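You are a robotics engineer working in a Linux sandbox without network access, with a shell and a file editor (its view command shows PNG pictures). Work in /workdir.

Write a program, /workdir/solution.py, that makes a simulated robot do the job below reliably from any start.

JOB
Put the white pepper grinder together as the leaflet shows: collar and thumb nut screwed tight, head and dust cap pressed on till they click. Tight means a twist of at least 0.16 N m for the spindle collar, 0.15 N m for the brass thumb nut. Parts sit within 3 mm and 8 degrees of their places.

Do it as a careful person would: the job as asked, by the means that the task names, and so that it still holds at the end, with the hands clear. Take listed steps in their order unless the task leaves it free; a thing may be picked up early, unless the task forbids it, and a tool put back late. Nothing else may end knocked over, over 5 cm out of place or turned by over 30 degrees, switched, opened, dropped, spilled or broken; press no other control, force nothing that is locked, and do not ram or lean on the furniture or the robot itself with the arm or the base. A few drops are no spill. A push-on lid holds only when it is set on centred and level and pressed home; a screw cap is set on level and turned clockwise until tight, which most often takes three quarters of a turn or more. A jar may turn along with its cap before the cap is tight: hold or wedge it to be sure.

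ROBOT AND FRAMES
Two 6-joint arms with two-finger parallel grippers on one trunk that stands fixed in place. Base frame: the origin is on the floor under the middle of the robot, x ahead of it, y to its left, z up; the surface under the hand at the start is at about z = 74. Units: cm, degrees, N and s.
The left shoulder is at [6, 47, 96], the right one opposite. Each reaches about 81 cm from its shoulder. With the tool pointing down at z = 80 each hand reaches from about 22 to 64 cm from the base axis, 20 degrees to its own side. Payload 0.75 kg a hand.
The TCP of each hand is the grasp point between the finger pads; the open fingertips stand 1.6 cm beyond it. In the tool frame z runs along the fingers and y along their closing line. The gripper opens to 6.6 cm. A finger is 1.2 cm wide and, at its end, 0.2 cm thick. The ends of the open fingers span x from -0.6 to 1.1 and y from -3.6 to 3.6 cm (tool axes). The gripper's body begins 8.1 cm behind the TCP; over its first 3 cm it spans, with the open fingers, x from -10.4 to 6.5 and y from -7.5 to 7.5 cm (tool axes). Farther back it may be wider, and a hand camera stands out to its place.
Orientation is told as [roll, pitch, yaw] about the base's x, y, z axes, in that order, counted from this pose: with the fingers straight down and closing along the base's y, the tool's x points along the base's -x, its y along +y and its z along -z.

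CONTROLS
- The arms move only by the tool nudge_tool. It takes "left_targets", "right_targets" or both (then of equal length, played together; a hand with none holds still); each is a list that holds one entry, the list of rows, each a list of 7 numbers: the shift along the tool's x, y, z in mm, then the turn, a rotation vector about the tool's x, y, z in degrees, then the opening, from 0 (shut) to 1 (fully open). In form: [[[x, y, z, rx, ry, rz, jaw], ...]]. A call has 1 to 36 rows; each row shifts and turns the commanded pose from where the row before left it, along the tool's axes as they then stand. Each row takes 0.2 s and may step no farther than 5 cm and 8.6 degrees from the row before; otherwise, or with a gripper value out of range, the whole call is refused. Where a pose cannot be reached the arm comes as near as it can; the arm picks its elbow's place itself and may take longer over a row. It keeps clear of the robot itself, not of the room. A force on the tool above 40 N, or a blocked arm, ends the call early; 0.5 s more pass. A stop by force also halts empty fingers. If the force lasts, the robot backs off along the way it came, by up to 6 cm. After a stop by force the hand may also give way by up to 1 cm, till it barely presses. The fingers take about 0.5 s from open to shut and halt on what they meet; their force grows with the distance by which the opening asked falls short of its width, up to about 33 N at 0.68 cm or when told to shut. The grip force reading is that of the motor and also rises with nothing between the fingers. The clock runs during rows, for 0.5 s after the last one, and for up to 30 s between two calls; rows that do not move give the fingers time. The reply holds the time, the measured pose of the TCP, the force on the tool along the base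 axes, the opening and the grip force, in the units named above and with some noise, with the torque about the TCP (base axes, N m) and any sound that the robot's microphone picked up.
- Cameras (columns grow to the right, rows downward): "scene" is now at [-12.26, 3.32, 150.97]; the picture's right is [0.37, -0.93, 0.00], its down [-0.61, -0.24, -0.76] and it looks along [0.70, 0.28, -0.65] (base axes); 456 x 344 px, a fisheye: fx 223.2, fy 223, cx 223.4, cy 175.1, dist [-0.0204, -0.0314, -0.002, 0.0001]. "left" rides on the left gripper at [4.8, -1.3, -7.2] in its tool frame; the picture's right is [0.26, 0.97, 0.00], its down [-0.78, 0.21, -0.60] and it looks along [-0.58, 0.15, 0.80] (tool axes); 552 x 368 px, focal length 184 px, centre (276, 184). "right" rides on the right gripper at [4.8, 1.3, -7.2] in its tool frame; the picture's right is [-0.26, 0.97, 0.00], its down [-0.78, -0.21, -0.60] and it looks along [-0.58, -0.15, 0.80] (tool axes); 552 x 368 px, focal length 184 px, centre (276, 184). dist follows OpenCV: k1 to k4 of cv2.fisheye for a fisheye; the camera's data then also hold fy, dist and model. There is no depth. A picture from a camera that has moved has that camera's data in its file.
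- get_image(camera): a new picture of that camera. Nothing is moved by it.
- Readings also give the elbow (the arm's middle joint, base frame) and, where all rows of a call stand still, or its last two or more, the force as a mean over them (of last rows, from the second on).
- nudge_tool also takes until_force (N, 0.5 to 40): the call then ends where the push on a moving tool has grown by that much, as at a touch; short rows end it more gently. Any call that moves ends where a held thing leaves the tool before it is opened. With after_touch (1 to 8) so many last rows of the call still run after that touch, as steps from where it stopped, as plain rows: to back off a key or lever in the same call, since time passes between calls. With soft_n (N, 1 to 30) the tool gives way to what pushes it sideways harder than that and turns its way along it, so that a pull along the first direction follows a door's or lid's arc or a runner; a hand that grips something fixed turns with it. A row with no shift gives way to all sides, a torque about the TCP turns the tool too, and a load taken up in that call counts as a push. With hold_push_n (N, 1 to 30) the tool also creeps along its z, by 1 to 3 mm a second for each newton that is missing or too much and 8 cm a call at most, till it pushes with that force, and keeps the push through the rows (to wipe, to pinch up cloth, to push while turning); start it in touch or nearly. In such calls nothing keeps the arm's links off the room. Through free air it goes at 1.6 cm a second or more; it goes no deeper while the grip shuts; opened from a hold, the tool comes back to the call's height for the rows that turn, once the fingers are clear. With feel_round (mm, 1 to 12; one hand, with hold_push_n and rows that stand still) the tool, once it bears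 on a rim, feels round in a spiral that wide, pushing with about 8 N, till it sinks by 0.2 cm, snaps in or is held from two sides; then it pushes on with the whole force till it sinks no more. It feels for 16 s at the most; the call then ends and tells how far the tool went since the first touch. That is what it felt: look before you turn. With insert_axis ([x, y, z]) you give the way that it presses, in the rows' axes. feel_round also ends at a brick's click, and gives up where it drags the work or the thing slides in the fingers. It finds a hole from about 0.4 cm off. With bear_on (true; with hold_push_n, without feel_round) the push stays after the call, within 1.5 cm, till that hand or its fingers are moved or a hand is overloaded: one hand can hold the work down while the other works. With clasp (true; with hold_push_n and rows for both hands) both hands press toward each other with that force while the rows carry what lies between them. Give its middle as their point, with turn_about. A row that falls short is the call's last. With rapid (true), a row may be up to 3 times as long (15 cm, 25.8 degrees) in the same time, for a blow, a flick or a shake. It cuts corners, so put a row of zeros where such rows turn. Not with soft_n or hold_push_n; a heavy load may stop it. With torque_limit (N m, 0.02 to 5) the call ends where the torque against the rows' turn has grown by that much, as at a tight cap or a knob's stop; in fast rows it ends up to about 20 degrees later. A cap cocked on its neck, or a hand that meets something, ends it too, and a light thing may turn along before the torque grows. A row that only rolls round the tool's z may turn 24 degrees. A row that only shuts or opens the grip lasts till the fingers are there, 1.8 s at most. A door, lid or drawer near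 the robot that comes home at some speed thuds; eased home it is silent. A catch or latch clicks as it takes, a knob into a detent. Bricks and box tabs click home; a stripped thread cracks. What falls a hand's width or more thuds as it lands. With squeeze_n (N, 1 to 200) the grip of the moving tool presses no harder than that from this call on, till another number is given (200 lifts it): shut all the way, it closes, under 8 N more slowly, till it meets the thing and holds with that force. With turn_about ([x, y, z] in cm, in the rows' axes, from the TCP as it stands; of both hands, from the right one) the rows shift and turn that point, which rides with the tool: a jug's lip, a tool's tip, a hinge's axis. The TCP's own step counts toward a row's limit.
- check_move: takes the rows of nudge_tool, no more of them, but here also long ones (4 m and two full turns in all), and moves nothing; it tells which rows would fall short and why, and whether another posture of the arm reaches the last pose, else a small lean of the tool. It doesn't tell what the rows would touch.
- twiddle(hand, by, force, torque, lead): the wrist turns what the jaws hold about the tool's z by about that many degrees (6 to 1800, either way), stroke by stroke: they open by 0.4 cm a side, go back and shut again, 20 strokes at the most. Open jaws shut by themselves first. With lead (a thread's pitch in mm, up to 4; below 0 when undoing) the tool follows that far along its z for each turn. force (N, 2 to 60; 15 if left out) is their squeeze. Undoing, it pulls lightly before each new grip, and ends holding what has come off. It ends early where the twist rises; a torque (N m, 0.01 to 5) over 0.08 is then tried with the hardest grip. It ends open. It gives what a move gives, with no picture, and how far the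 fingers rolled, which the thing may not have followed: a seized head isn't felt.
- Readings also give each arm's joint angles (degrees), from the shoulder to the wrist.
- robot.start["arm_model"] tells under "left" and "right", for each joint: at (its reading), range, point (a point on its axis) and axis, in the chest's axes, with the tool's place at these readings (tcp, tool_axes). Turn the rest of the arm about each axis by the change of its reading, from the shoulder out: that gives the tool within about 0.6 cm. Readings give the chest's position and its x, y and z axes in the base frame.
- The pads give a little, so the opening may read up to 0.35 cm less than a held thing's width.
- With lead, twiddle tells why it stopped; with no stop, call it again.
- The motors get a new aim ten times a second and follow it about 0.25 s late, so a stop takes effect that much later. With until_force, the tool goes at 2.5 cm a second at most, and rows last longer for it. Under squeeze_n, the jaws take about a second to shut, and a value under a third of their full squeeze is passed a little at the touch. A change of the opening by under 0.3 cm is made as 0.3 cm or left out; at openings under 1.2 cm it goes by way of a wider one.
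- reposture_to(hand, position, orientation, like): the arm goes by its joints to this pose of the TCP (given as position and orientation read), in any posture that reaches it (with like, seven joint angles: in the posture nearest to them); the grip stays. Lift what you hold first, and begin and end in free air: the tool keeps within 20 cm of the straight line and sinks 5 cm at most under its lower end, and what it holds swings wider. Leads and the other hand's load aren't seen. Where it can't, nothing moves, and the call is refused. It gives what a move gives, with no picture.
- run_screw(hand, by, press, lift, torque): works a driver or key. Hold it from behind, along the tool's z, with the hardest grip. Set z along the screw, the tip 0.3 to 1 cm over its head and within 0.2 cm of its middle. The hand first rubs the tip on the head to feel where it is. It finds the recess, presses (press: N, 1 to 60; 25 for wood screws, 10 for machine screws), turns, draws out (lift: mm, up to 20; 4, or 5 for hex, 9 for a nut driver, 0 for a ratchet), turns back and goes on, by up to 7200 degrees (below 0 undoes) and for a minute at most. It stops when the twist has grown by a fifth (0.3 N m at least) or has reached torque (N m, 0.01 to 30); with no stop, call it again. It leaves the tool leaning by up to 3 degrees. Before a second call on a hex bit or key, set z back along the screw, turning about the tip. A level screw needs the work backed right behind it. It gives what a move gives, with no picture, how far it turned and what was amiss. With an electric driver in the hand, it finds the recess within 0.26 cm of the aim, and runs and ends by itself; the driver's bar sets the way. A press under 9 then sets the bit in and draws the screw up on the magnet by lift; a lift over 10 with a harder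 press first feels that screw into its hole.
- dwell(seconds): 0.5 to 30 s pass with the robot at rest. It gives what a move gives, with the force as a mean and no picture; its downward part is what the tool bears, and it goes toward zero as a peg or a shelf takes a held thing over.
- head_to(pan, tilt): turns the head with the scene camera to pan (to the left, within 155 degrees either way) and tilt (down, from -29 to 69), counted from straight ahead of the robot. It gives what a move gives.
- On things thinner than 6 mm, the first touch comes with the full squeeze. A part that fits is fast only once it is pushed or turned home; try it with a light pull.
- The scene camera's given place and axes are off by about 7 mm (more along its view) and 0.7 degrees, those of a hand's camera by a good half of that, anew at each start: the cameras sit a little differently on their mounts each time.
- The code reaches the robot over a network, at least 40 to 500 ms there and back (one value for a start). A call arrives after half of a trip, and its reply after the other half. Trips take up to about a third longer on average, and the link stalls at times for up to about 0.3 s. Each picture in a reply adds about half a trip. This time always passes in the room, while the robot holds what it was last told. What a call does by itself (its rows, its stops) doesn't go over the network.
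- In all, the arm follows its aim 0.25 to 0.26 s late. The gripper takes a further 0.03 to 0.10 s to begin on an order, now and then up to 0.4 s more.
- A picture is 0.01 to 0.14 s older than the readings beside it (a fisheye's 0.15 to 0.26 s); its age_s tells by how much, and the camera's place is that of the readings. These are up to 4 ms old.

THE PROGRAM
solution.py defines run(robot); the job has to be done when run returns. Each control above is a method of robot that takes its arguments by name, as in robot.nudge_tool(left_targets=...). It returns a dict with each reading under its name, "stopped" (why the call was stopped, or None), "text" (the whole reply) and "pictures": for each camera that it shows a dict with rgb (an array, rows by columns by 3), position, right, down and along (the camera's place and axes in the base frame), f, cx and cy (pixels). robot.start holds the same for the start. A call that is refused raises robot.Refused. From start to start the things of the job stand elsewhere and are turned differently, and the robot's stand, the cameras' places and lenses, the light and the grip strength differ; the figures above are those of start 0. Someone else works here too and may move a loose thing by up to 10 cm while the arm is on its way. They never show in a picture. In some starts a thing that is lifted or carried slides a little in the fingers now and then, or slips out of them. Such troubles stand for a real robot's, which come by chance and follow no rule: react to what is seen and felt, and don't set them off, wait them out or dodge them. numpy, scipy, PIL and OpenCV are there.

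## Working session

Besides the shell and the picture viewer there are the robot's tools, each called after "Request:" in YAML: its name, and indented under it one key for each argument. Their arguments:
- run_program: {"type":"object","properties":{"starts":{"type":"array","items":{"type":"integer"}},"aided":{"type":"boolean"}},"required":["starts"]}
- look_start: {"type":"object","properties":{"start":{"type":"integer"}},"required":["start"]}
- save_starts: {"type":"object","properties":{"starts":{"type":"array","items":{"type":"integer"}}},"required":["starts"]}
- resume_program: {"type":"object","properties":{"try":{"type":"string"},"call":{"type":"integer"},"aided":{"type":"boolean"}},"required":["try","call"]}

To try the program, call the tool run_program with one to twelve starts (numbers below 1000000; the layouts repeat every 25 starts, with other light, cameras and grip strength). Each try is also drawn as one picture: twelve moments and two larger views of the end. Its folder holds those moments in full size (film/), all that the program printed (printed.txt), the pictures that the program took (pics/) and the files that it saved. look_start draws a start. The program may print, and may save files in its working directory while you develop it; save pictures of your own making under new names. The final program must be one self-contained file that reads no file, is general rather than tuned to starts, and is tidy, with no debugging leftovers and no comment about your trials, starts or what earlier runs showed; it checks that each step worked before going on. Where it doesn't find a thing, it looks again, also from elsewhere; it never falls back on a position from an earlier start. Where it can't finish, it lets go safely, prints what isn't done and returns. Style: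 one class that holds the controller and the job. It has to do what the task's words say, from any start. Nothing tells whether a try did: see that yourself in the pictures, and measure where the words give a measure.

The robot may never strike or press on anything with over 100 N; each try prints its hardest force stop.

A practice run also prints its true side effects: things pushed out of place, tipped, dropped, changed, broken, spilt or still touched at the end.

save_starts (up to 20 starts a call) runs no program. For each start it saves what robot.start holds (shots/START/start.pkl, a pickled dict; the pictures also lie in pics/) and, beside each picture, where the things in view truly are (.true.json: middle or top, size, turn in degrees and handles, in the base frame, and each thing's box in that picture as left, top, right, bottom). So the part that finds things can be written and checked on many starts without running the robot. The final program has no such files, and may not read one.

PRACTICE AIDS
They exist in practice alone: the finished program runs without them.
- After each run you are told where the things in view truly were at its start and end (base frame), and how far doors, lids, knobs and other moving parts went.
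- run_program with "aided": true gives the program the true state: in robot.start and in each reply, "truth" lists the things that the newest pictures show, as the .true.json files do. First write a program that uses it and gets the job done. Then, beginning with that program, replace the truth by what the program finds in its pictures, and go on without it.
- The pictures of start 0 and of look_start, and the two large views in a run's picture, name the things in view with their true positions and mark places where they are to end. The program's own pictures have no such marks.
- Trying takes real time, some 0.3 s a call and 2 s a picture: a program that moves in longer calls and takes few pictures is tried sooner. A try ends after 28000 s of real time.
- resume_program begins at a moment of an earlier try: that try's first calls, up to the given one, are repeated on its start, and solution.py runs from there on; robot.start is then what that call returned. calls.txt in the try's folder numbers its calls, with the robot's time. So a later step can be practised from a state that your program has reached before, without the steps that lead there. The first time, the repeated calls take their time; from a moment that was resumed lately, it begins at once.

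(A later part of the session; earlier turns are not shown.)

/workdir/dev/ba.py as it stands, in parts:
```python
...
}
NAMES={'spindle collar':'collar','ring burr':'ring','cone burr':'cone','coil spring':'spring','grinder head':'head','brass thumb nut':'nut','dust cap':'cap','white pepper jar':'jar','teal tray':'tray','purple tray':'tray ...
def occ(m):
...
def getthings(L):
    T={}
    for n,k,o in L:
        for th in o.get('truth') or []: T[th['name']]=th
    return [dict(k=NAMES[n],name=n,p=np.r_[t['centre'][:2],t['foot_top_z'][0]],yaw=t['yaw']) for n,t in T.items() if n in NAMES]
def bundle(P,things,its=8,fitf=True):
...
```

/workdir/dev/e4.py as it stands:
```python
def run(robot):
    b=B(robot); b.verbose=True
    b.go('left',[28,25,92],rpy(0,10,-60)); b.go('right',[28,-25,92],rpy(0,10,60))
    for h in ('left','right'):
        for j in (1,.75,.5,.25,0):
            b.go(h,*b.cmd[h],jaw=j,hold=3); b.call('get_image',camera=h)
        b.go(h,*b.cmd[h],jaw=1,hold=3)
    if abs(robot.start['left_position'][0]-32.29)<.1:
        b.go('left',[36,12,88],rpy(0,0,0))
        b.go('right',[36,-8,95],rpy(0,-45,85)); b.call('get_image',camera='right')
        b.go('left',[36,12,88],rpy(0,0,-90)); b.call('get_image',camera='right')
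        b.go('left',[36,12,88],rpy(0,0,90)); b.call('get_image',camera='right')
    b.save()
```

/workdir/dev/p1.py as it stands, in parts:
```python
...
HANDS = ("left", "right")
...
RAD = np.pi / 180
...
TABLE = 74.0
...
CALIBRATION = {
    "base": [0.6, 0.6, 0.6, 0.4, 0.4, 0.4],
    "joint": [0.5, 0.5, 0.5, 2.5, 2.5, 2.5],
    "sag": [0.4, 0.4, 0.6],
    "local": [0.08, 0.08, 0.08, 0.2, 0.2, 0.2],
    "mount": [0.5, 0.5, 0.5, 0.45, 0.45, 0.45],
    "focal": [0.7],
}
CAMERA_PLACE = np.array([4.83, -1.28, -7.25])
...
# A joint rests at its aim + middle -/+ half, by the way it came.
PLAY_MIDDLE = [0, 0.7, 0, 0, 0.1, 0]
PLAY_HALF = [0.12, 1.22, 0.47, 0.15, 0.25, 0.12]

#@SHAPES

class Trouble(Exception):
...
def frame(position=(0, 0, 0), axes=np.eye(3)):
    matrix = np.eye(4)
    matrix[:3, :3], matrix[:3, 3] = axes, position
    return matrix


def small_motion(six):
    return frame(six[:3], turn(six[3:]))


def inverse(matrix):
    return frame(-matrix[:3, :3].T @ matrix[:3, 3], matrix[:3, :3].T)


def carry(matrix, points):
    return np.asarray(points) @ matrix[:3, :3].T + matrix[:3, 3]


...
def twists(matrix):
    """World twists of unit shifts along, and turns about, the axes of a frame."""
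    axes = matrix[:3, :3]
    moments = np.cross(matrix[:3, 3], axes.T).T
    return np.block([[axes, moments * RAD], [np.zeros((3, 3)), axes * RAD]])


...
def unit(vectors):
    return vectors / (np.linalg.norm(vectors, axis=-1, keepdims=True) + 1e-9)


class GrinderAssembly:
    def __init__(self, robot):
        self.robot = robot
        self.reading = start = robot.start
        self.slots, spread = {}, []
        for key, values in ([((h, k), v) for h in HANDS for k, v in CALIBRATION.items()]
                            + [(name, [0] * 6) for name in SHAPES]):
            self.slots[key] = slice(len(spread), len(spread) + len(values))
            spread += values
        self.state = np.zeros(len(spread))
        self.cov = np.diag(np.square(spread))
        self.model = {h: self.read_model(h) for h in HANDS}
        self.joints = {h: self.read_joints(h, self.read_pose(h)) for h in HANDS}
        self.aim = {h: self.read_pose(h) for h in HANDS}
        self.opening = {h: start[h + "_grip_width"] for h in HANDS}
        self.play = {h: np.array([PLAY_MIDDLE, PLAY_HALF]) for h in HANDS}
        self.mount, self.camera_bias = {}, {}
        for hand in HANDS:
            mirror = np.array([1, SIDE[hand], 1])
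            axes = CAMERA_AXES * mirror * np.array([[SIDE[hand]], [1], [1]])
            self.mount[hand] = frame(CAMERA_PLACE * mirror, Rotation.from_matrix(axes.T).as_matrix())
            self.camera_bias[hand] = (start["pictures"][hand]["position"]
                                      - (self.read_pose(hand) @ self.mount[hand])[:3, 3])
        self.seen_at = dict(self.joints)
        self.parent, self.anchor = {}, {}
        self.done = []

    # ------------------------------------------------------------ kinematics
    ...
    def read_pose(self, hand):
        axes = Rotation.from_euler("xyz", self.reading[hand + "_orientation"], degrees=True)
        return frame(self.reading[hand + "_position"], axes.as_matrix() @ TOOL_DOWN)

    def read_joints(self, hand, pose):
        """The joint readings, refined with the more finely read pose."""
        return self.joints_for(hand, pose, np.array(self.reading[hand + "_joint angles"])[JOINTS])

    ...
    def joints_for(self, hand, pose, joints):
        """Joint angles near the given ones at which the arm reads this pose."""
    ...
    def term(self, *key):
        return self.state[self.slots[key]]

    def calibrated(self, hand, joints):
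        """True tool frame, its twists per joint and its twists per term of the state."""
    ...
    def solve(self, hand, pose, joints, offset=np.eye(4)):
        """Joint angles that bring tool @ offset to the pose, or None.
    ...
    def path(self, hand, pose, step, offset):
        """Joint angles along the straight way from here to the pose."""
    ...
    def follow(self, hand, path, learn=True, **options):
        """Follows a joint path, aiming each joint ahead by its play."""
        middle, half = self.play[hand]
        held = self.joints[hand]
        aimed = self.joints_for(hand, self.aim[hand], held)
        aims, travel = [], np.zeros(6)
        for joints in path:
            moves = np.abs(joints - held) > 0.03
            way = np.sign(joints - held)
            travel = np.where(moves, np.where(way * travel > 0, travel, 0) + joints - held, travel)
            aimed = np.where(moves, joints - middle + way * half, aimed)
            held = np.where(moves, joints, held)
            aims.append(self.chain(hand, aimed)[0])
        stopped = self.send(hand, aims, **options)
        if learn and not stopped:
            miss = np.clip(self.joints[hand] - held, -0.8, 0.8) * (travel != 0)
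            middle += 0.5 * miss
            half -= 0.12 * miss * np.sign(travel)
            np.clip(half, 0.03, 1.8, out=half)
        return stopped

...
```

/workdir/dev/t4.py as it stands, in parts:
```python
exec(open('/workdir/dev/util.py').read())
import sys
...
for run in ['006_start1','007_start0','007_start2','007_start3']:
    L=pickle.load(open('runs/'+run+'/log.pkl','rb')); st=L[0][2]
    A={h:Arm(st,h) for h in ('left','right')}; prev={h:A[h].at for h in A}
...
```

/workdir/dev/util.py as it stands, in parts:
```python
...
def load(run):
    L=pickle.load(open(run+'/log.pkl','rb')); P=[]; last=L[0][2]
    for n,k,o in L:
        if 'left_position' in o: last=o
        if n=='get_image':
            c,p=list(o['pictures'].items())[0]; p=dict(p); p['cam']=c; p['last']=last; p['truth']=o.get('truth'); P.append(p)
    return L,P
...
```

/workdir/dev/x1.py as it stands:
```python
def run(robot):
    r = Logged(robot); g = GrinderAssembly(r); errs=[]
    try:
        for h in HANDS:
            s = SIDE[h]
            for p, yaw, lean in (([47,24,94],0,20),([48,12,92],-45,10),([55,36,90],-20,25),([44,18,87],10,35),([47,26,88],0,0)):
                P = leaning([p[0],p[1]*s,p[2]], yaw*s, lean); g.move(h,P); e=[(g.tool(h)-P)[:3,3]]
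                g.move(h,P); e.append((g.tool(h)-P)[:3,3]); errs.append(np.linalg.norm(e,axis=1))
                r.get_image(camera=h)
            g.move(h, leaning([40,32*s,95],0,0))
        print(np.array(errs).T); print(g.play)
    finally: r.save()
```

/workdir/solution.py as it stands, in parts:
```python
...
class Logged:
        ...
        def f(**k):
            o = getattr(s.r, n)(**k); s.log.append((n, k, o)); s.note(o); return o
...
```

View /tmp/m.png

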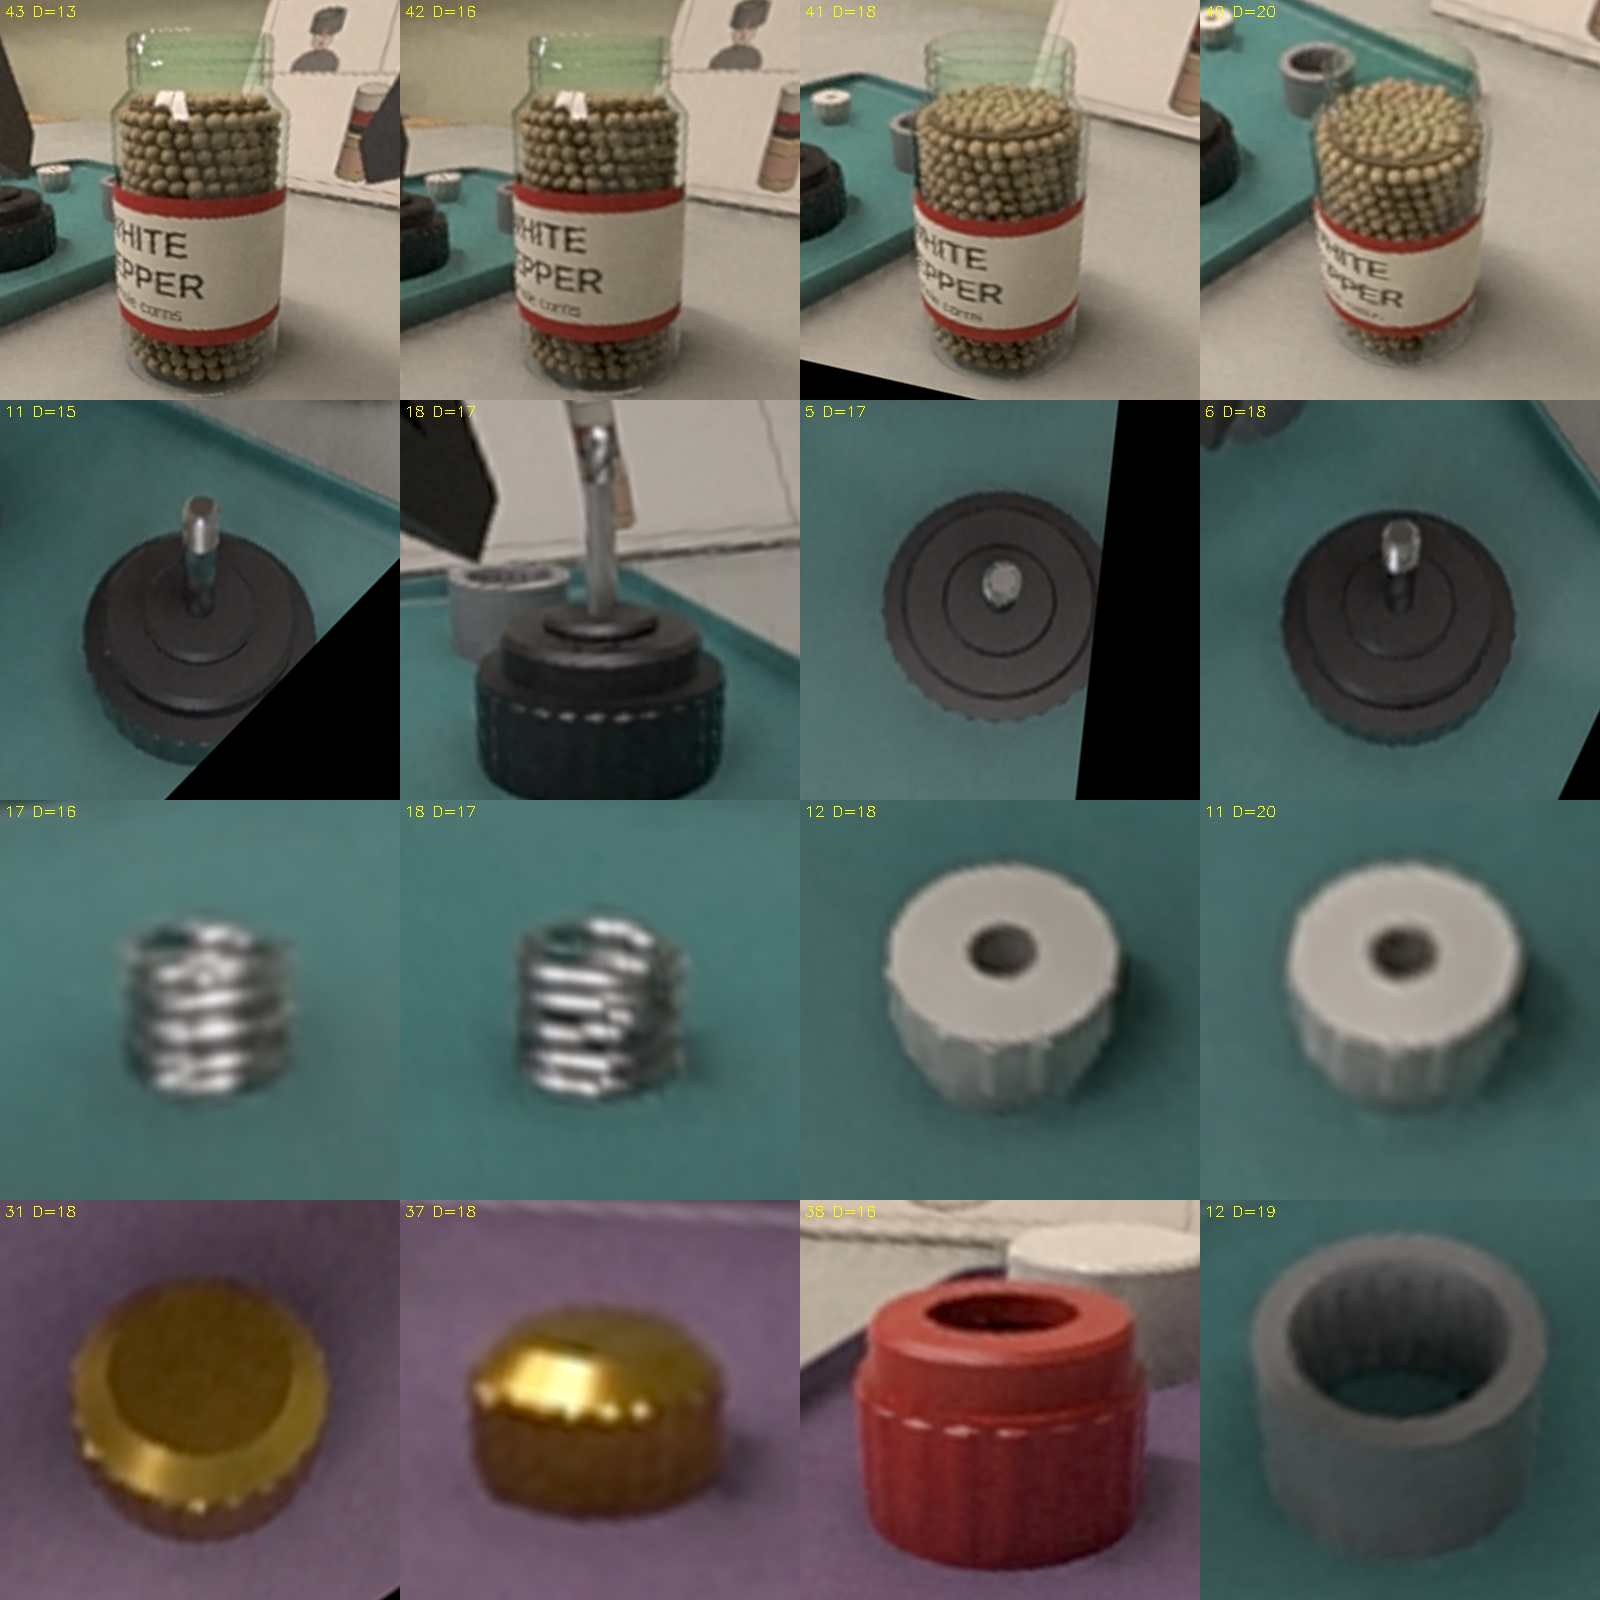

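```bash
cd /workdir && cat > dev/p0.py <<'E'
# Each part is a body of revolution: its outline (radius, height), the corners of the
# outline that show as rings, and the corners at which a side that shows begins.
SHAPES = {
    "jar": dict(outline=[(0, 0.4), (2.0, 0.4), (2.25, 0.9), (2.25, 1.6), (2.25, 5.8), (2.25, 7.4), (1.95, 7.8), (0, 7.8)],
                rings=[1, 5], sides=[2, 4], grain=0.16),
    "collar": dict(outline=[(0, 0), (2.5, 0), (2.51, 1.92), (2.0, 1.98), (2.03, 2.63), (1.12, 2.72), (1.16, 2.97),
                            (0.27, 3.0), (0.27, 6.7), (0, 6.7)], rings=[1, 2, 4, 6], sides=[1, 3, 7]),
    "spring": dict(outline=[(0.5, 0.02), (0.62, 0.02), (0.62, 0.95), (0.5, 0.95)], rings=[1, 2], sides=[1], grain=0.06),
    "cone": dict(outline=[(0.3, 0), (0.85, 0), (1.1, 1.6), (0.3, 1.6)], rings=[1, 2, 3], sides=[1]),
    "ring": dict(outline=[(1.2, 0), (1.75, 0), (1.75, 2.2), (1.28, 2.2)], rings=[0, 1, 2, 3], sides=[1]),
    "head": dict(outline=[(2.1, 0), (2.48, 0), (2.52, 2.52), (2.24, 2.6), (2.2, 3.57), (1.31, 3.6), (1.31, 3.2), (2.0, 3.2)],
                 rings=[1, 2, 4, 5], sides=[1, 3]),
    "nut": dict(outline=[(0, 0.03), (1.22, 0.03), (1.23, 1.08), (0.9, 1.52), (0, 1.52)], rings=[1, 2, 3], sides=[1]),
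    "cap": dict(outline=[(0, 0), (2.6, 0), (2.6, 3.02), (0, 3.02)], rings=[1, 2], sides=[1]),
}

# The finger on the tool's +y side, with y counted from its inner face.
FINGER_HULL = [(1.0, -0.05, 1.7), (-0.2, -0.05, 1.65), (1.0, 0.3, 1.7), (-0.2, 0.3, 1.65), (1.75, 1.85, -2.0),
               (2.6, 0.2, -4.0), (-2.2, 0.4, -4.0), (3.8, 0.2, -4.5), (3.8, 3.2, -4.5), (-2.2, 3.2, -4.0),
               (3.8, 0.2, -7.0), (3.8, 3.2, -7.0), (-3.0, 0.4, -8.0), (-3.0, 3.2, -8.0)]
FINGER_EDGES = [((0.9, 0.02, 1.55), (-0.067, 0.002, 1.482), 5),
                ((-0.067, 0.002, 1.482), (-2.066, 0.546, -4.0), 20),
                ((0.863, 0.154, 1.6), (1.611, 1.683, -2.0), 14)]
E
cat > dev/p2.py <<'E'

    # -------------------------------------------------------------- estimates

    def thing(self, name):
        """Frame of a part or of a tool, and its twists per term of the state."""
        if name in HANDS:
            tool, _, per_term = self.calibrated(name, self.joints[name])
            return tool, per_term
        if self.parent[name]:
            base, per_term = self.thing(self.parent[name])
        else:
            base, per_term = np.eye(4), np.zeros((6, len(self.state)))
        pose = base @ self.anchor[name] @ small_motion(self.state[self.slots[name]])
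        per_term[:, self.slots[name]] = twists(pose)
        return pose, per_term

    def pose(self, name):
        return self.thing(name)[0]

    def camera(self, hand):
        tool, per_term = self.thing(hand)
        mount = self.mount[hand]
        lens = tool @ frame(mount[:3, 3]) @ small_motion(self.term(hand, "mount"))
        per_term[:, self.slots[hand, "mount"]] = twists(lens)
        return lens @ frame(axes=mount[:3, :3]), per_term

    def assume(self, name, pose, spread, parent=None):
        """Begins the estimate of a part anew, fixed to the world, a tool or another part."""
        self.anchor[name] = inverse(self.pose(parent)) @ pose if parent else pose
        self.parent[name] = parent
        slot = self.slots[name]
        self.state[slot], self.cov[slot], self.cov[:, slot] = 0, 0, 0
        self.cov[slot, slot] = np.diag(np.square(spread))

    def loosen(self, name, spread):
        slot = self.slots[name]
        self.cov[slot, slot] += np.diag(np.square(spread))

    def age(self, hand):
        """Lets the local part of the calibration fade with the way that the arm has gone."""
        way = np.linalg.norm((self.joints[hand] - self.seen_at[hand]) * [1, 1, 0.7, 0.5, 0.5, 0.3])
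        kept = np.exp(-way / 25)
        slot = self.slots[hand, "local"]
        self.state[slot] *= kept
        self.cov[slot] *= kept
        self.cov[:, slot] *= kept
        self.cov[slot, slot] += np.diag(np.square(CALIBRATION["local"])) * (1 - kept ** 2)
        self.seen_at[hand] = self.joints[hand]

    # ---------------------------------------------------------------- seeing

    def picture(self, hand):
        shot = self.robot.get_image(camera=hand)["pictures"][hand]
        axes = Rotation.from_matrix(np.transpose([shot["right"], shot["down"], shot["along"]])).as_matrix()
        read = frame(shot["position"] - self.camera_bias[hand], axes) @ inverse(self.mount[hand])
        self.joints[hand] = self.joints_for(hand, read, self.joints[hand])
        for each in HANDS:
            self.age(each)
        view = {"hand": hand, "f": shot["f"], "centre": np.array([shot["cx"], shot["cy"]]) - 0.5,
                "rgb": np.asarray(shot["rgb"], np.float32), "blurred": {}}
        view["rgb"] = view["rgb"] * (128 / self.table_colour(view))
        return view

    def table_colour(self, view):
        """Colour of the bare table in this camera, by which its pictures are balanced."""
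        hand = view["hand"]
        camera = self.camera(hand)[0]
        points = np.mgrid[20:72:1.0, -45:45:1.0, TABLE:TABLE + 1].reshape(3, -1).T
        pixels, seen = project(view, carry(inverse(camera), points))
        seen[seen] = ~self.behind_fingers(points[seen], camera[:3, 3])
        if seen.sum() > 50:
            colours = sample(view["rgb"], pixels[seen])
            grey = (colours.min(1) > 0.66 * colours.max(1)) & (colours[:, 1] > 0.5 * np.percentile(colours[:, 1], 90))
            if grey.sum() > 300 or hand not in self.white:
                self.white[hand] = np.median(colours[grey], axis=0)
        return self.white.get(hand, np.full(3, 128, np.float32))

    def blurred(self, view, sigma):
        sigma = round(sigma * 2.5) / 2.5
        if sigma not in view["blurred"]:
            view["blurred"][sigma] = cv2.GaussianBlur(view["rgb"], (0, 0), sigma)
        return view["blurred"][sigma]

    def behind_fingers(self, points, eye):
        hidden = np.zeros(len(points), bool)
        for hand in HANDS:
            to_tool = inverse(self.tool(hand))
            gap = np.array([0, self.reading[hand + "_grip_width"] / 2, 0])
            for mirror in ([1, 1, 1], [1, -1, 1]):
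                near = self.finger[:, :3] @ (carry(to_tool, eye) * mirror - gap) + self.finger[:, 3]
                far = (carry(to_tool, points) * mirror - gap) @ self.finger[:, :3].T + self.finger[:, 3]
                crossing = near / (near - far + 1e-12)
                enter = np.where(far < near, crossing, 0).max(1).clip(0)
                leave = np.where(far > near, crossing, 1).min(1).clip(None, 1)
                hidden |= enter < leave
        return hidden

    def behind_part(self, name, pose, points, eye):
        """Which points a part at this pose hides from the eye."""
        points, eye = carry(inverse(pose), points), carry(inverse(pose), eye)
        radius, height = np.max(SHAPES[name]["outline"], axis=0)
        reach, rays = np.hypot(radius, height / 2), unit(eye - points)
        along = (([0, 0, height / 2] - points) * rays).sum(1)
        steps = along[:, None] + np.arange(-reach, reach, 0.06)
        trace = points[:, None] + rays[:, None] * steps[..., None]
        cells = np.stack([np.hypot(trace[..., 0], trace[..., 1]), trace[..., 2] + 0.5], -1) * 50
        solid = cv2.remap(self.solid[name], cells.astype(np.float32), None, cv2.INTER_NEAREST)
        return ((solid > 0) & (steps > 0.04)).any(1)

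    def visible(self, view, name, pose, points):
        """Which points of a part, given in its own frame, the camera can see."""
        camera = self.camera(view["hand"])[0]
        points = carry(pose, points)
        seen = project(view, carry(inverse(camera), points))[1]
        seen &= ~self.behind_fingers(points, camera[:3, 3])
        for other in {name, *self.parent}:
            if seen.any():
                place = pose if other == name else self.pose(other)
                seen[seen] = ~self.behind_part(other, place, points[seen], camera[:3, 3])
        return seen

    def edges(self, view, name, pose):
        """Points and tangents of a part's visible edges, in its own frame."""
        shape = SHAPES[name]
        outline = np.array(shape["outline"], float)
        eye = carry(inverse(pose), self.camera(view["hand"])[0][:3, 3])
        per_cm = view["f"] / np.linalg.norm(eye) / 3
        points, tangents = [], []
        for radius, height in outline[shape["rings"]]:
            angles = np.linspace(0, 2 * np.pi, int(np.clip(2 * np.pi * radius * per_cm, 12, 64)), endpoint=False)
            points.append(np.c_[radius * np.cos(angles), radius * np.sin(angles), np.full(len(angles), height)])
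            tangents.append(np.c_[-np.sin(angles), np.cos(angles), 0 * angles])
        for corner in shape["sides"]:
            (radius, height), (widening, rise) = outline[corner], outline[corner + 1] - outline[corner]
            cosine = (radius + widening / rise * (eye[2] - height)) / np.hypot(*eye[:2])
            if abs(cosine) < 0.95:
                count = int(np.clip(rise * per_cm * np.hypot(*eye[:2]) / np.linalg.norm(eye), 2, 14))
                for angle in np.arctan2(eye[1], eye[0]) + np.arccos(cosine) * np.array([-1, 1]):
                    outward = np.array([np.cos(angle), np.sin(angle), 0])
                    side = outward * widening + [0, 0, rise]
                    points.append(outward * radius + [0, 0, height] + np.outer((np.arange(count) + 0.5) / count, side))
                    tangents.append(np.tile(unit(side), (count, 1)))
        points, tangents = np.vstack(points), np.vstack(tangents)
        seen = self.visible(view, name, pose, points)
        return points[seen], tangents[seen]

    def edge_geometry(self, view, relative, points, tangents):
        """Pixels and normals of edge points, and their shift per small motion of the thing."""
        local = carry(relative, points)
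        pixels = project(view, local)[0]
        along = unit(project(view, local + 0.01 * tangents @ relative[:3, :3].T)[0] - pixels)
        normals = np.c_[-along[:, 1], along[:, 0]]
        slope = np.c_[normals, -(normals * local[:, :2]).sum(1) / local[:, 2]] * view["f"] / local[:, 2:]
        slope = slope @ relative[:3, :3]
        return pixels, normals, np.c_[slope, np.cross(points, slope) * RAD]

    def edge_offsets(self, view, pixels, normals, window, sigma):
        """Distance along each normal to the likeliest edge in the picture, and its weight."""
        steps = np.arange(-window - 1, window + 1.01, 0.5)
        lines = pixels[:, None] + normals[:, None] * steps[:, None]
        beside = 2 * sigma * np.c_[normals[:, 1], -normals[:, 0]][:, None]
        profile = sum(sample(self.blurred(view, sigma), lines + k * beside) for k in (-1, 0, 1)) / 3
        contrast = np.linalg.norm(profile[:, 2:] - profile[:, :-2], axis=2) * sigma / 0.8
        before, here, after, steps = contrast[:, :-2], contrast[:, 1:-1], contrast[:, 2:], steps[2:-2]
        merit = ((here >= after) & (here > before)) * np.minimum(here, 25) * np.exp(-(steps / window) ** 2)
        best = np.arange(len(pixels)), merit.argmax(1)
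        refine = (before - after)[best] / ((before - 2 * here + after)[best] - 1e-9)
        offsets = steps[best[1]] + 0.25 * refine.clip(-1, 1)
        weights = (merit[best] > 2) * np.minimum(here[best] / 12, 1) / (1 + (4 * offsets / window) ** 2)
        return offsets, weights

    def best_match(self, view, relative, points, tangents, cov, sigma):
        """Searches the poses that the covariance allows for the one whose edges show best."""
        image = self.blurred(view, max(sigma, 1.2))
        normals = self.edge_geometry(view, relative, points, tangents)[1]
        values, vectors = np.linalg.eigh(cov)
        root = vectors * np.sqrt(values.clip(0))
        random = np.random.default_rng(0)
        draws = np.vstack([np.zeros(6), 1.4 * random.standard_normal((1500, 6))])
        for scatter in (0.45, 0.25, 0.12, 0):
            motions = draws @ root.T
            moved = points + motions[:, None, :3] + np.cross(motions[:, None, 3:] * RAD, points)
            pixels = project(view, carry(relative, moved))[0]
            contrast = np.linalg.norm(sample(image, pixels + normals) - sample(image, pixels - normals), axis=2)
            merit = (contrast / (contrast + 14)).mean(1) - 0.004 * (draws ** 2).sum(1)
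            elite = draws[np.argsort(-merit)[:12]]
            draws = np.vstack([elite, np.repeat(elite, 30, 0) + scatter * random.standard_normal((360, 6))])
        return root @ elite[0]

    def refine(self, view, relative, edges_at, motion, cov, sigma):
        """Fits a thing's small motion to the edges; gives it, its information and the fit's quality."""
        for window in (4, 3, 3, 2, 2):
            if window != 3:
                points, tangents = edges_at(motion)
            if len(points) < 10:
                return motion, np.zeros((6, 6)), np.zeros(6), 0
            pixels, normals, slope = self.edge_geometry(view, relative @ small_motion(motion), points, tangents)
            offsets, weights = self.edge_offsets(view, pixels, normals, window * max(1, sigma / 1.4), sigma)
            information = slope.T @ (slope * weights[:, None]) / sigma ** 2
            pull = slope.T @ (offsets * weights) / sigma ** 2 + information @ motion
            motion = cov @ np.linalg.solve(np.eye(6) + information @ cov, pull)
        return motion, information, pull, weights.mean()

    def relation(self, hand, name):
        """A thing's frame in a camera's, and its small motion per term of the state."""
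        (pose, thing_terms), (camera, camera_terms) = self.thing(name), self.camera(hand)
        return inverse(camera) @ pose, np.linalg.solve(twists(pose), thing_terms - camera_terms)

    def absorb(self, per_term, information, pull, floor):
        """Kalman update by a measured small motion, known no better than the floor allows."""
        spread = per_term @ self.cov @ per_term.T + np.diag(np.square(floor))
        gain = self.cov @ per_term.T @ np.linalg.inv(np.eye(6) + information @ spread)
        self.state += gain @ pull
        self.cov -= gain @ information @ per_term @ self.cov
        self.cov = (self.cov + self.cov.T) / 2

    def calibrate_mount(self, view):
        """Finds the camera's place on the hand from the outline of the open fingers."""
        hand, points, tangents, inside = view["hand"], [], [], []
        gap = np.array([0, self.reading[hand + "_grip_width"] / 2, 0])
        for mirror in ([1, 1, 1], [1, -1, 1]):
            for first, last, count in FINGER_EDGES:
                side = np.subtract(last, first)
                points.append((first + gap + np.outer((np.arange(count) + 0.7) / (count + 0.4), side)) * mirror)
                tangents.append(np.tile(unit(side) * mirror, (count, 1)))
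                inside.append(np.tile((gap + [0, 0.3, 0]) * mirror, (count, 1)))
        points, tangents, inside = np.vstack(points), np.vstack(tangents), np.vstack(inside)
        relative = self.relation(hand, hand)[0]
        pixels, normals, _ = self.edge_geometry(view, relative, points, tangents)
        normals *= np.sign(((pixels - project(view, carry(relative, inside))[0]) * normals).sum(1))[:, None]
        brightness, shift = np.log(self.blurred(view, 0.8).mean(2) + 10), np.zeros(3)
        for step, count, width in ((0.12, 13, 2.5), (0.04, 4, 1.5)):
            shifts = shift + step * np.mgrid[(slice(-count, count + 1),) * 3].reshape(3, -1).T
            pixels = project(view, carry(relative, points + shifts[:, None]))[0]
            contrast = sample(brightness, pixels + width * normals) - sample(brightness, pixels - width * normals)
            shift = shifts[contrast.clip(-0.2, 0.5).mean(1).argmax()]
        self.term(hand, "mount")[:3] -= shift
        relative, per_term = self.relation(hand, hand)
        _, information, pull, quality = self.refine(view, relative, lambda motion: (points, tangents), np.zeros(6),
                                                    per_term @ self.cov @ per_term.T, 0.8)
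        self.absorb(per_term, information, pull, [0.01, 0.01, 0.02, 0.2, 0.2, 0.2])
        return quality

    def measure(self, view, name):
        """Fits a part's edges near where it is thought to be; None if too little of it can show."""
        relative, per_term = self.relation(view["hand"], name)
        pose = self.pose(name)
        points, tangents = self.edges(view, name, pose)
        if len(points) < 14:
            return None
        distance = np.linalg.norm(relative[:3, 3])
        sigma = max(0.8, SHAPES[name].get("grain", 0) * view["f"] / distance)
        floor = np.array([0.002 * distance] * 3 + [0.7, 0.7, 0]) * sigma / 0.8
        cov = per_term @ self.cov @ per_term.T + np.diag(floor ** 2)
        motion = self.best_match(view, relative, points, tangents, cov, sigma)
        motion, information, pull, quality = self.refine(
            view, relative, lambda motion: self.edges(view, name, pose @ small_motion(motion)), motion, cov, sigma)
        return {"quality": quality, "surprise": motion @ np.linalg.solve(cov + 1e-9 * np.eye(6), motion),
                "pose": pose @ small_motion(motion), "update": (per_term, information, pull, floor), "count": len(points)}
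E
python - <<'E'
s=open('/workdir/dev/p1.py').read()
s=s.replace('''    "focal": [0.7],
''','').replace("PLAY_MIDDLE = [0, 0.7, 0, 0, 0.1, 0]","PLAY_MIDDLE = [0, 1.4, 0.35, 0, 0.1, 0]")
s=s.replace('''class GrinderAssembly:''','''def project(view, points):
    """Pixels of points in the camera's frame, and which of them lie in the picture."""
    pixels = points[..., :2] / points[..., 2:].clip(0.1) * view["f"] + view["centre"]
    inside = (pixels > 4) & (pixels < np.array(view["rgb"].shape[1::-1]) - 5)
    return pixels, inside.all(-1) & (points[..., 2] > 1)


def sample(image, pixels):
    grid = np.asarray(pixels, np.float32).reshape(len(pixels), -1, 2)
    values = cv2.remap(image, grid, None, cv2.INTER_LINEAR, borderMode=cv2.BORDER_REPLICATE)
    return values.reshape(pixels.shape[:-1] + image.shape[2:])


class GrinderAssembly:''')
s=s.replace('''        self.done = []
''','''        self.white = {}
        self.finger = ConvexHull(FINGER_HULL).equations
        self.solid = {}
        for name, shape in SHAPES.items():
            corners = [(r if r else -1, z + 0.5) for r, z in shape["outline"]]
            solid = cv2.fillPoly(np.zeros((550, 150), np.uint8), [np.int32(np.round(np.multiply(corners, 50)))], 1)
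            self.solid[name] = cv2.erode(solid, np.ones((3, 3), np.uint8))
        self.done = []
''')
s=s.replace('''            miss = np.clip(self.joints[hand] - held, -0.8, 0.8) * (travel != 0)
            middle += 0.5 * miss
            half -= 0.12 * miss * np.sign(travel)
            np.clip(half, 0.03, 1.8, out=half)
''','''            miss = np.clip(self.joints[hand] - held, -1, 1) * (travel != 0)
            middle += 0.45 * miss
            half -= 0.04 * miss * np.sign(travel)
''')
open('/workdir/dev/p1.py','w').write(s)
E
cat > dev/build.py <<'E'
import sys,os
D='/workdir/dev/'
rd=lambda n: open(D+n+'.py').read()
core=rd('p1').replace('#@SHAPES\n',rd('p0')+'\n')+''.join(rd(p) for p in ('p2','p3','p4') if os.path.exists(D+p+'.py'))
open(D+'core.py','w').write(core)
if len(sys.argv)>1:
    open('/workdir/solution.py','w').write(core+(rd('tail') if sys.argv[1]=='final' else rd('hook')+''.join(rd(a) for a in sys.argv[1:])))
E
cat > dev/off.py <<'E'
import sys,pickle,time,os; sys.path.insert(0,'/workdir/dev'); os.system('python /workdir/dev/build.py')
from core import *
np.set_printoptions(precision=2, suppress=True, linewidth=200)
NAMES={'spindle collar':'collar','ring burr':'ring','cone burr':'cone','coil spring':'spring','grinder head':'head','brass thumb nut':'nut','dust cap':'cap','white pepper jar':'jar'}
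class Fake:
    def get_image(s,camera): return s.next
def replay(run):
    L=pickle.load(open(run+'/log.pkl','rb')); f=Fake(); f.start=L[0][2]; g=GrinderAssembly(f); T={}
    for n,k,o in L:
        for t in o.get('truth') or []:
            if t['name'] in NAMES: T.setdefault(NAMES[t['name']],np.r_[t['centre'][:2],t['foot_top_z'][0]])
    def gen():
        for n,k,o in L[1:]:
            if n=='get_image':
                f.next=o
                if k['camera']!='scene': yield g.picture(k['camera'])
            elif 'left_position' in o:
                g.reading=o
                for h in HANDS: g.joints[h]=g.read_joints(h,g.read_pose(h))
    return g,T,gen()
def draw(g,v,sc=2,names=None):
    im=cv2.resize(np.clip(v['rgb'],0,255).astype('u1')[...,::-1],None,fx=sc,fy=sc,interpolation=cv2.INTER_CUBIC)
    for n in names or g.parent:
        X,_=g.edges(v,n,g.pose(n))
        if len(X):
            for u in (project(v,carry(g.relation(v['hand'],n)[0],X))[0]+.5)*sc: im[int(u[1]),int(u[0])]=(0,255,255)
    return im[::-1,::-1].copy()
def save(ims,cols,f='/tmp/m.png'):
    ims=list(ims)
    while len(ims)%cols: ims.append(ims[0]*0)
    cv2.imwrite(f,np.vstack([np.hstack(ims[i:i+cols]) for i in range(0,len(ims),cols)]))
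E
cat > /tmp/t.py <<'E'
exec(open('/workdir/dev/off.py').read())
for run in sys.argv[1:]:
    g,T,views=replay(run); cal=set(); ims=[]
    for n,p in T.items(): g.assume(n,frame(p),[.05,.05,.02,.1,.1,0])
    for i,v in enumerate(views):
        h=v['hand']; t=time.time()
        if h not in cal: cal.add(h); print('mount',round(g.calibrate_mount(v),2),g.term(h,'mount'),g.white[h])
        out=[]
        for n in ('collar','head','cap','ring','nut','cone','jar','spring'):
            if n not in T: continue
            m=g.measure(v,n)
            if m:
                out.append('%s q%.2f s%.0f n%d'%(n,m['quality'],m['surprise'],m['count']))
                if m['quality']>.4 and m['surprise']<25: g.absorb(*m['update'])
        print(i,h[0],'; '.join(out),'%.1fs'%(time.time()-t))
        ims.append(draw(g,v)[250:,150:1050])
    for h in HANDS: print([g.term(h,k) for k in CALIBRATION])
save([ims[i] for i in (0,1,3,5,6,8)],2)
E
python /tmp/t.py runs/009_start25 runs/009_start29 runs/009_start35 runs/009_start27
```

```text
mount 0.92 [-0.35 -0.15 -0.42  0.16 -0.15 -0.3 ] [155.5  150.18 132.19]
0 l collar q0.52 s1 n104; ring q0.69 s0 n34; cone q0.78 s0 n34; spring q0.55 s1 n22 1.1s
1 l collar q0.49 s2 n109; cap q0.75 s0 n21; ring q0.72 s1 n54; cone q0.76 s0 n35; spring q0.46 s0 n22 0.5s
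2 l collar q0.52 s1 n39; cone q0.77 s0 n37; spring q0.39 s3 n21 0.3s
3 l collar q0.57 s1 n124; ring q0.64 s0 n44; cone q0.79 s0 n35; spring q0.45 s0 n23 0.5s
4 l collar q0.58 s0 n44; cone q0.80 s0 n35; spring q0.58 s0 n22 0.3s
mount 0.94 [-0.24  0.13  0.19  0.31 -0.08 -0.22] [154.88 141.92 120.84]
5 r head q0.63 s1 n91; cap q0.81 s0 n51; nut q0.68 s0 n32 0.8s
6 r head q0.58 s2 n94; cap q0.80 s0 n52; ring q0.40 s1 n17; nut q0.72 s0 n33; jar q0.48 s3 n35 0.5s
7 r head q0.65 s2 n75; cap q0.78 s0 n35; nut q0.71 s0 n44 0.3s
8 r head q0.57 s2 n106; cap q0.71 s1 n58; nut q0.61 s0 n30; jar q0.52 s4 n17 0.4s
9 r head q0.63 s1 n110; cap q0.78 s0 n59; nut q0.73 s0 n36 0.5s
[array([0.03, 0.13, 0.35, 0.01, 0.24, 0.25]), array([-0.4 ,  0.08, -0.08,  2.23,  0.07, -1.56]), array([ 0.09, -0.06,  0.05]), array([-0.  ,  0.  , -0.  , -0.  ,  0.01, -0.01]), array([-0.35, -0.17, -0.41,  0.07, -0.17, -0.31])]
[array([-0.15,  0.04,  0.3 ,  0.12,  0.17, -0.09]), array([-0.15,  0.12,  0.06,  0.46, -0.67,  0.2 ]), array([-0.  , -0.03, -0.08]), array([ 0.01, -0.02, -0.02, -0.02,  0.04,  0.  ]), array([-0.24,  0.15,  0.2 ,  0.38, -0.09, -0.2 ])]
mount 0.92 [ 0.23  0.18 -0.28 -0.12 -0.15 -0.15] [155.6  153.62 138.51]
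0 l collar q0.61 s0 n101; ring q0.86 s1 n50; cone q0.81 s0 n34; spring q0.31 s1 n23 1.1s
1 l collar q0.61 s0 n111; ring q0.83 s0 n59; cone q0.83 s0 n35; jar q0.37 s1 n21; spring q0.65 s0 n22 0.6s
2 l collar q0.56 s0 n47; ring q0.79 s0 n42; cone q0.82 s0 n37 0.3s
3 l collar q0.63 s1 n128; ring q0.74 s0 n43; cone q0.82 s0 n36; spring q0.49 s1 n23 0.6s
4 l collar q0.68 s0 n40; cone q0.79 s0 n36; spring q0.41 s1 n22 0.4s
mount 0.96 [ 0.09 -0.34 -0.79  0.01  0.07  0.01] [117.84 112.    97.95]
5 r head q0.63 s2 n95; cap q0.79 s2 n52; nut q0.74 s0 n34; jar q0.35 s2 n27 1.2s
6 r head q0.62 s1 n48; cap q0.80 s1 n54; ring q0.49 s1 n26; nut q0.76 s0 n26; jar q0.27 s1 n35 0.6s
7 r cap q0.82 s2 n61; nut q0.69 s0 n47 0.3s
8 r head q0.65 s2 n108; cap q0.78 s1 n59; jar q0.37 s4 n15 0.5s
9 r head q0.65 s0 n109; cap q0.81 s0 n61; nut q0.70 s0 n38 0.5s
[array([ 0.12, -0.02, -0.  ,  0.15, -0.1 ,  0.08]), array([-0.12,  0.05,  0.08,  0.37,  0.08, -0.74]), array([ 0.04, -0.  , -0.13]), array([ 0.01,  0.01,  0.  , -0.01,  0.01, -0.01]), array([ 0.24,  0.18, -0.26, -0.13, -0.29, -0.15])]
[array([-0.61,  0.11,  0.39,  0.25,  0.4 , -0.11]), array([-0.18,  0.1 , -0.05,  0.59, -2.34,  2.1 ]), array([0.01, 0.03, 0.05]), array([-0.  , -0.01,  0.01,  0.01,  0.02,  0.02]), array([ 0.09, -0.33, -0.79,  0.05,  0.1 ,  0.04])]
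mount 0.96 [ 0.97 -0.3  -0.32  0.09  0.29 -0.26] [126.23 116.08 104.94]
0 l collar q0.62 s2 n103; cap q0.76 s2 n23; ring q0.80 s0 n53; cone q0.82 s0 n34; jar q0.37 s3 n24; spring q0.46 s0 n22 1.2s
1 l collar q0.54 s3 n60; cap q0.82 s1 n22; ring q0.83 s0 n53; cone q0.82 s0 n34; jar q0.49 s1 n34 0.4s
2 l collar q0.54 s1 n70; ring q0.76 s0 n64; cone q0.79 s1 n39; spring q0.52 s1 n16 0.4s
3 l collar q0.61 s1 n107; cap q0.71 s0 n21; ring q0.60 s0 n52; cone q0.59 s0 n22; jar q0.22 s2 n14; spring q0.49 s0 n23 0.7s
4 l collar q0.59 s1 n120; ring q0.80 s0 n63; cone q0.80 s0 n36; spring q0.54 s0 n16 0.5s
mount 0.92 [ 0.44  0.33 -0.6  -0.18  0.01  0.35] [134.09 128.88 118.69]
5 r head q0.73 s1 n85; cap q0.88 s2 n37; nut q0.73 s0 n38 1.0s
6 r head q0.75 s1 n94; cap q0.89 s1 n50; nut q0.79 s0 n39; jar q0.47 s1 n30 0.5s
7 r head q0.67 s3 n39; cap q0.70 s1 n39; nut q0.67 s0 n32 0.3s
8 r head q0.62 s2 n112; cap q0.75 s0 n29; nut q0.80 s0 n38 0.4s
9 r head q0.67 s1 n35 0.1s
[array([-0.27, -0.47,  0.07,  0.03,  0.31, -0.45]), array([ 0.7 ,  0.02, -0.25, -4.17, -0.38,  1.62]), array([ 0.12, -0.06, -0.19]), array([ 0.  ,  0.01, -0.  , -0.02,  0.01,  0.  ]), array([ 0.96, -0.3 , -0.33,  0.09,  0.37, -0.28])]
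[array([-0.59, -0.14,  0.04,  0.26,  0.35, -0.22]), array([-0.34, -0.04, -0.  ,  1.82, -2.34, -0.4 ]), array([-0.12, -0.03, -0.08]), array([ 0.01, -0.01,  0.  , -0.  ,  0.05, -0.02]), array([ 0.44,  0.34, -0.61, -0.15,  0.04,  0.36])]
mount 0.91 [-0.62  0.27  0.65  0.04 -0.16 -0.09] [133.37 122.47 106.3 ]
0 l collar q0.65 s2 n102; ring q0.84 s1 n54; cone q0.83 s1 n35; jar q0.56 s1 n31; spring q0.59 s3 n22 1.2s
1 l collar q0.51 s1 n26; cap q0.75 s1 n43; ring q0.78 s1 n53; jar q0.43 s2 n39 0.4s
2 l collar q0.55 s2 n38; ring q0.70 s0 n74; cone q0.78 s0 n39; spring q0.45 s0 n22 0.5s
3 l collar q0.71 s1 n60; ring q0.76 s0 n55; cone q0.80 s0 n34; jar q0.20 s2 n16 0.5s
4 l collar q0.63 s1 n102; ring q0.80 s0 n65; cone q0.80 s0 n36 0.5s
mount 0.94 [-0.3  -0.25  0.51  0.    0.16  0.1 ] [148.09 136.72 119.47]
5 r head q0.63 s1 n84; cap q0.81 s1 n29; nut q0.71 s0 n38 1.0s
6 r head q0.60 s0 n101; cap q0.85 s0 n56; nut q0.68 s0 n42 0.4s
7 r head q0.62 s0 n19; nut q0.68 s0 n36 0.3s
8 r head q0.60 s2 n122; cap q0.68 s0 n33; nut q0.73 s0 n40 0.5s
9 r nut q0.61 s0 n18 0.2s
[array([ 0.59,  0.27, -0.08, -0.12, -0.03,  0.34]), array([-0.52, -0.01,  0.02,  3.04,  1.34,  1.52]), array([-0.01,  0.09, -0.08]), array([ 0.  ,  0.  ,  0.  ,  0.02,  0.01, -0.01]), array([-0.61,  0.27,  0.67,  0.08, -0.31, -0.09])]
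[array([0.12, 0.27, 0.01, 0.01, 0.07, 0.13]), array([ 0.2 ,  0.08, -0.08, -1.94,  0.74, -1.16]), array([ 0.02, -0.02, -0.08]), array([ 0.01, -0.01,  0.  ,  0.01, -0.  ,  0.  ]), array([-0.29, -0.25,  0.51, -0.02,  0.11,  0.09])]
```

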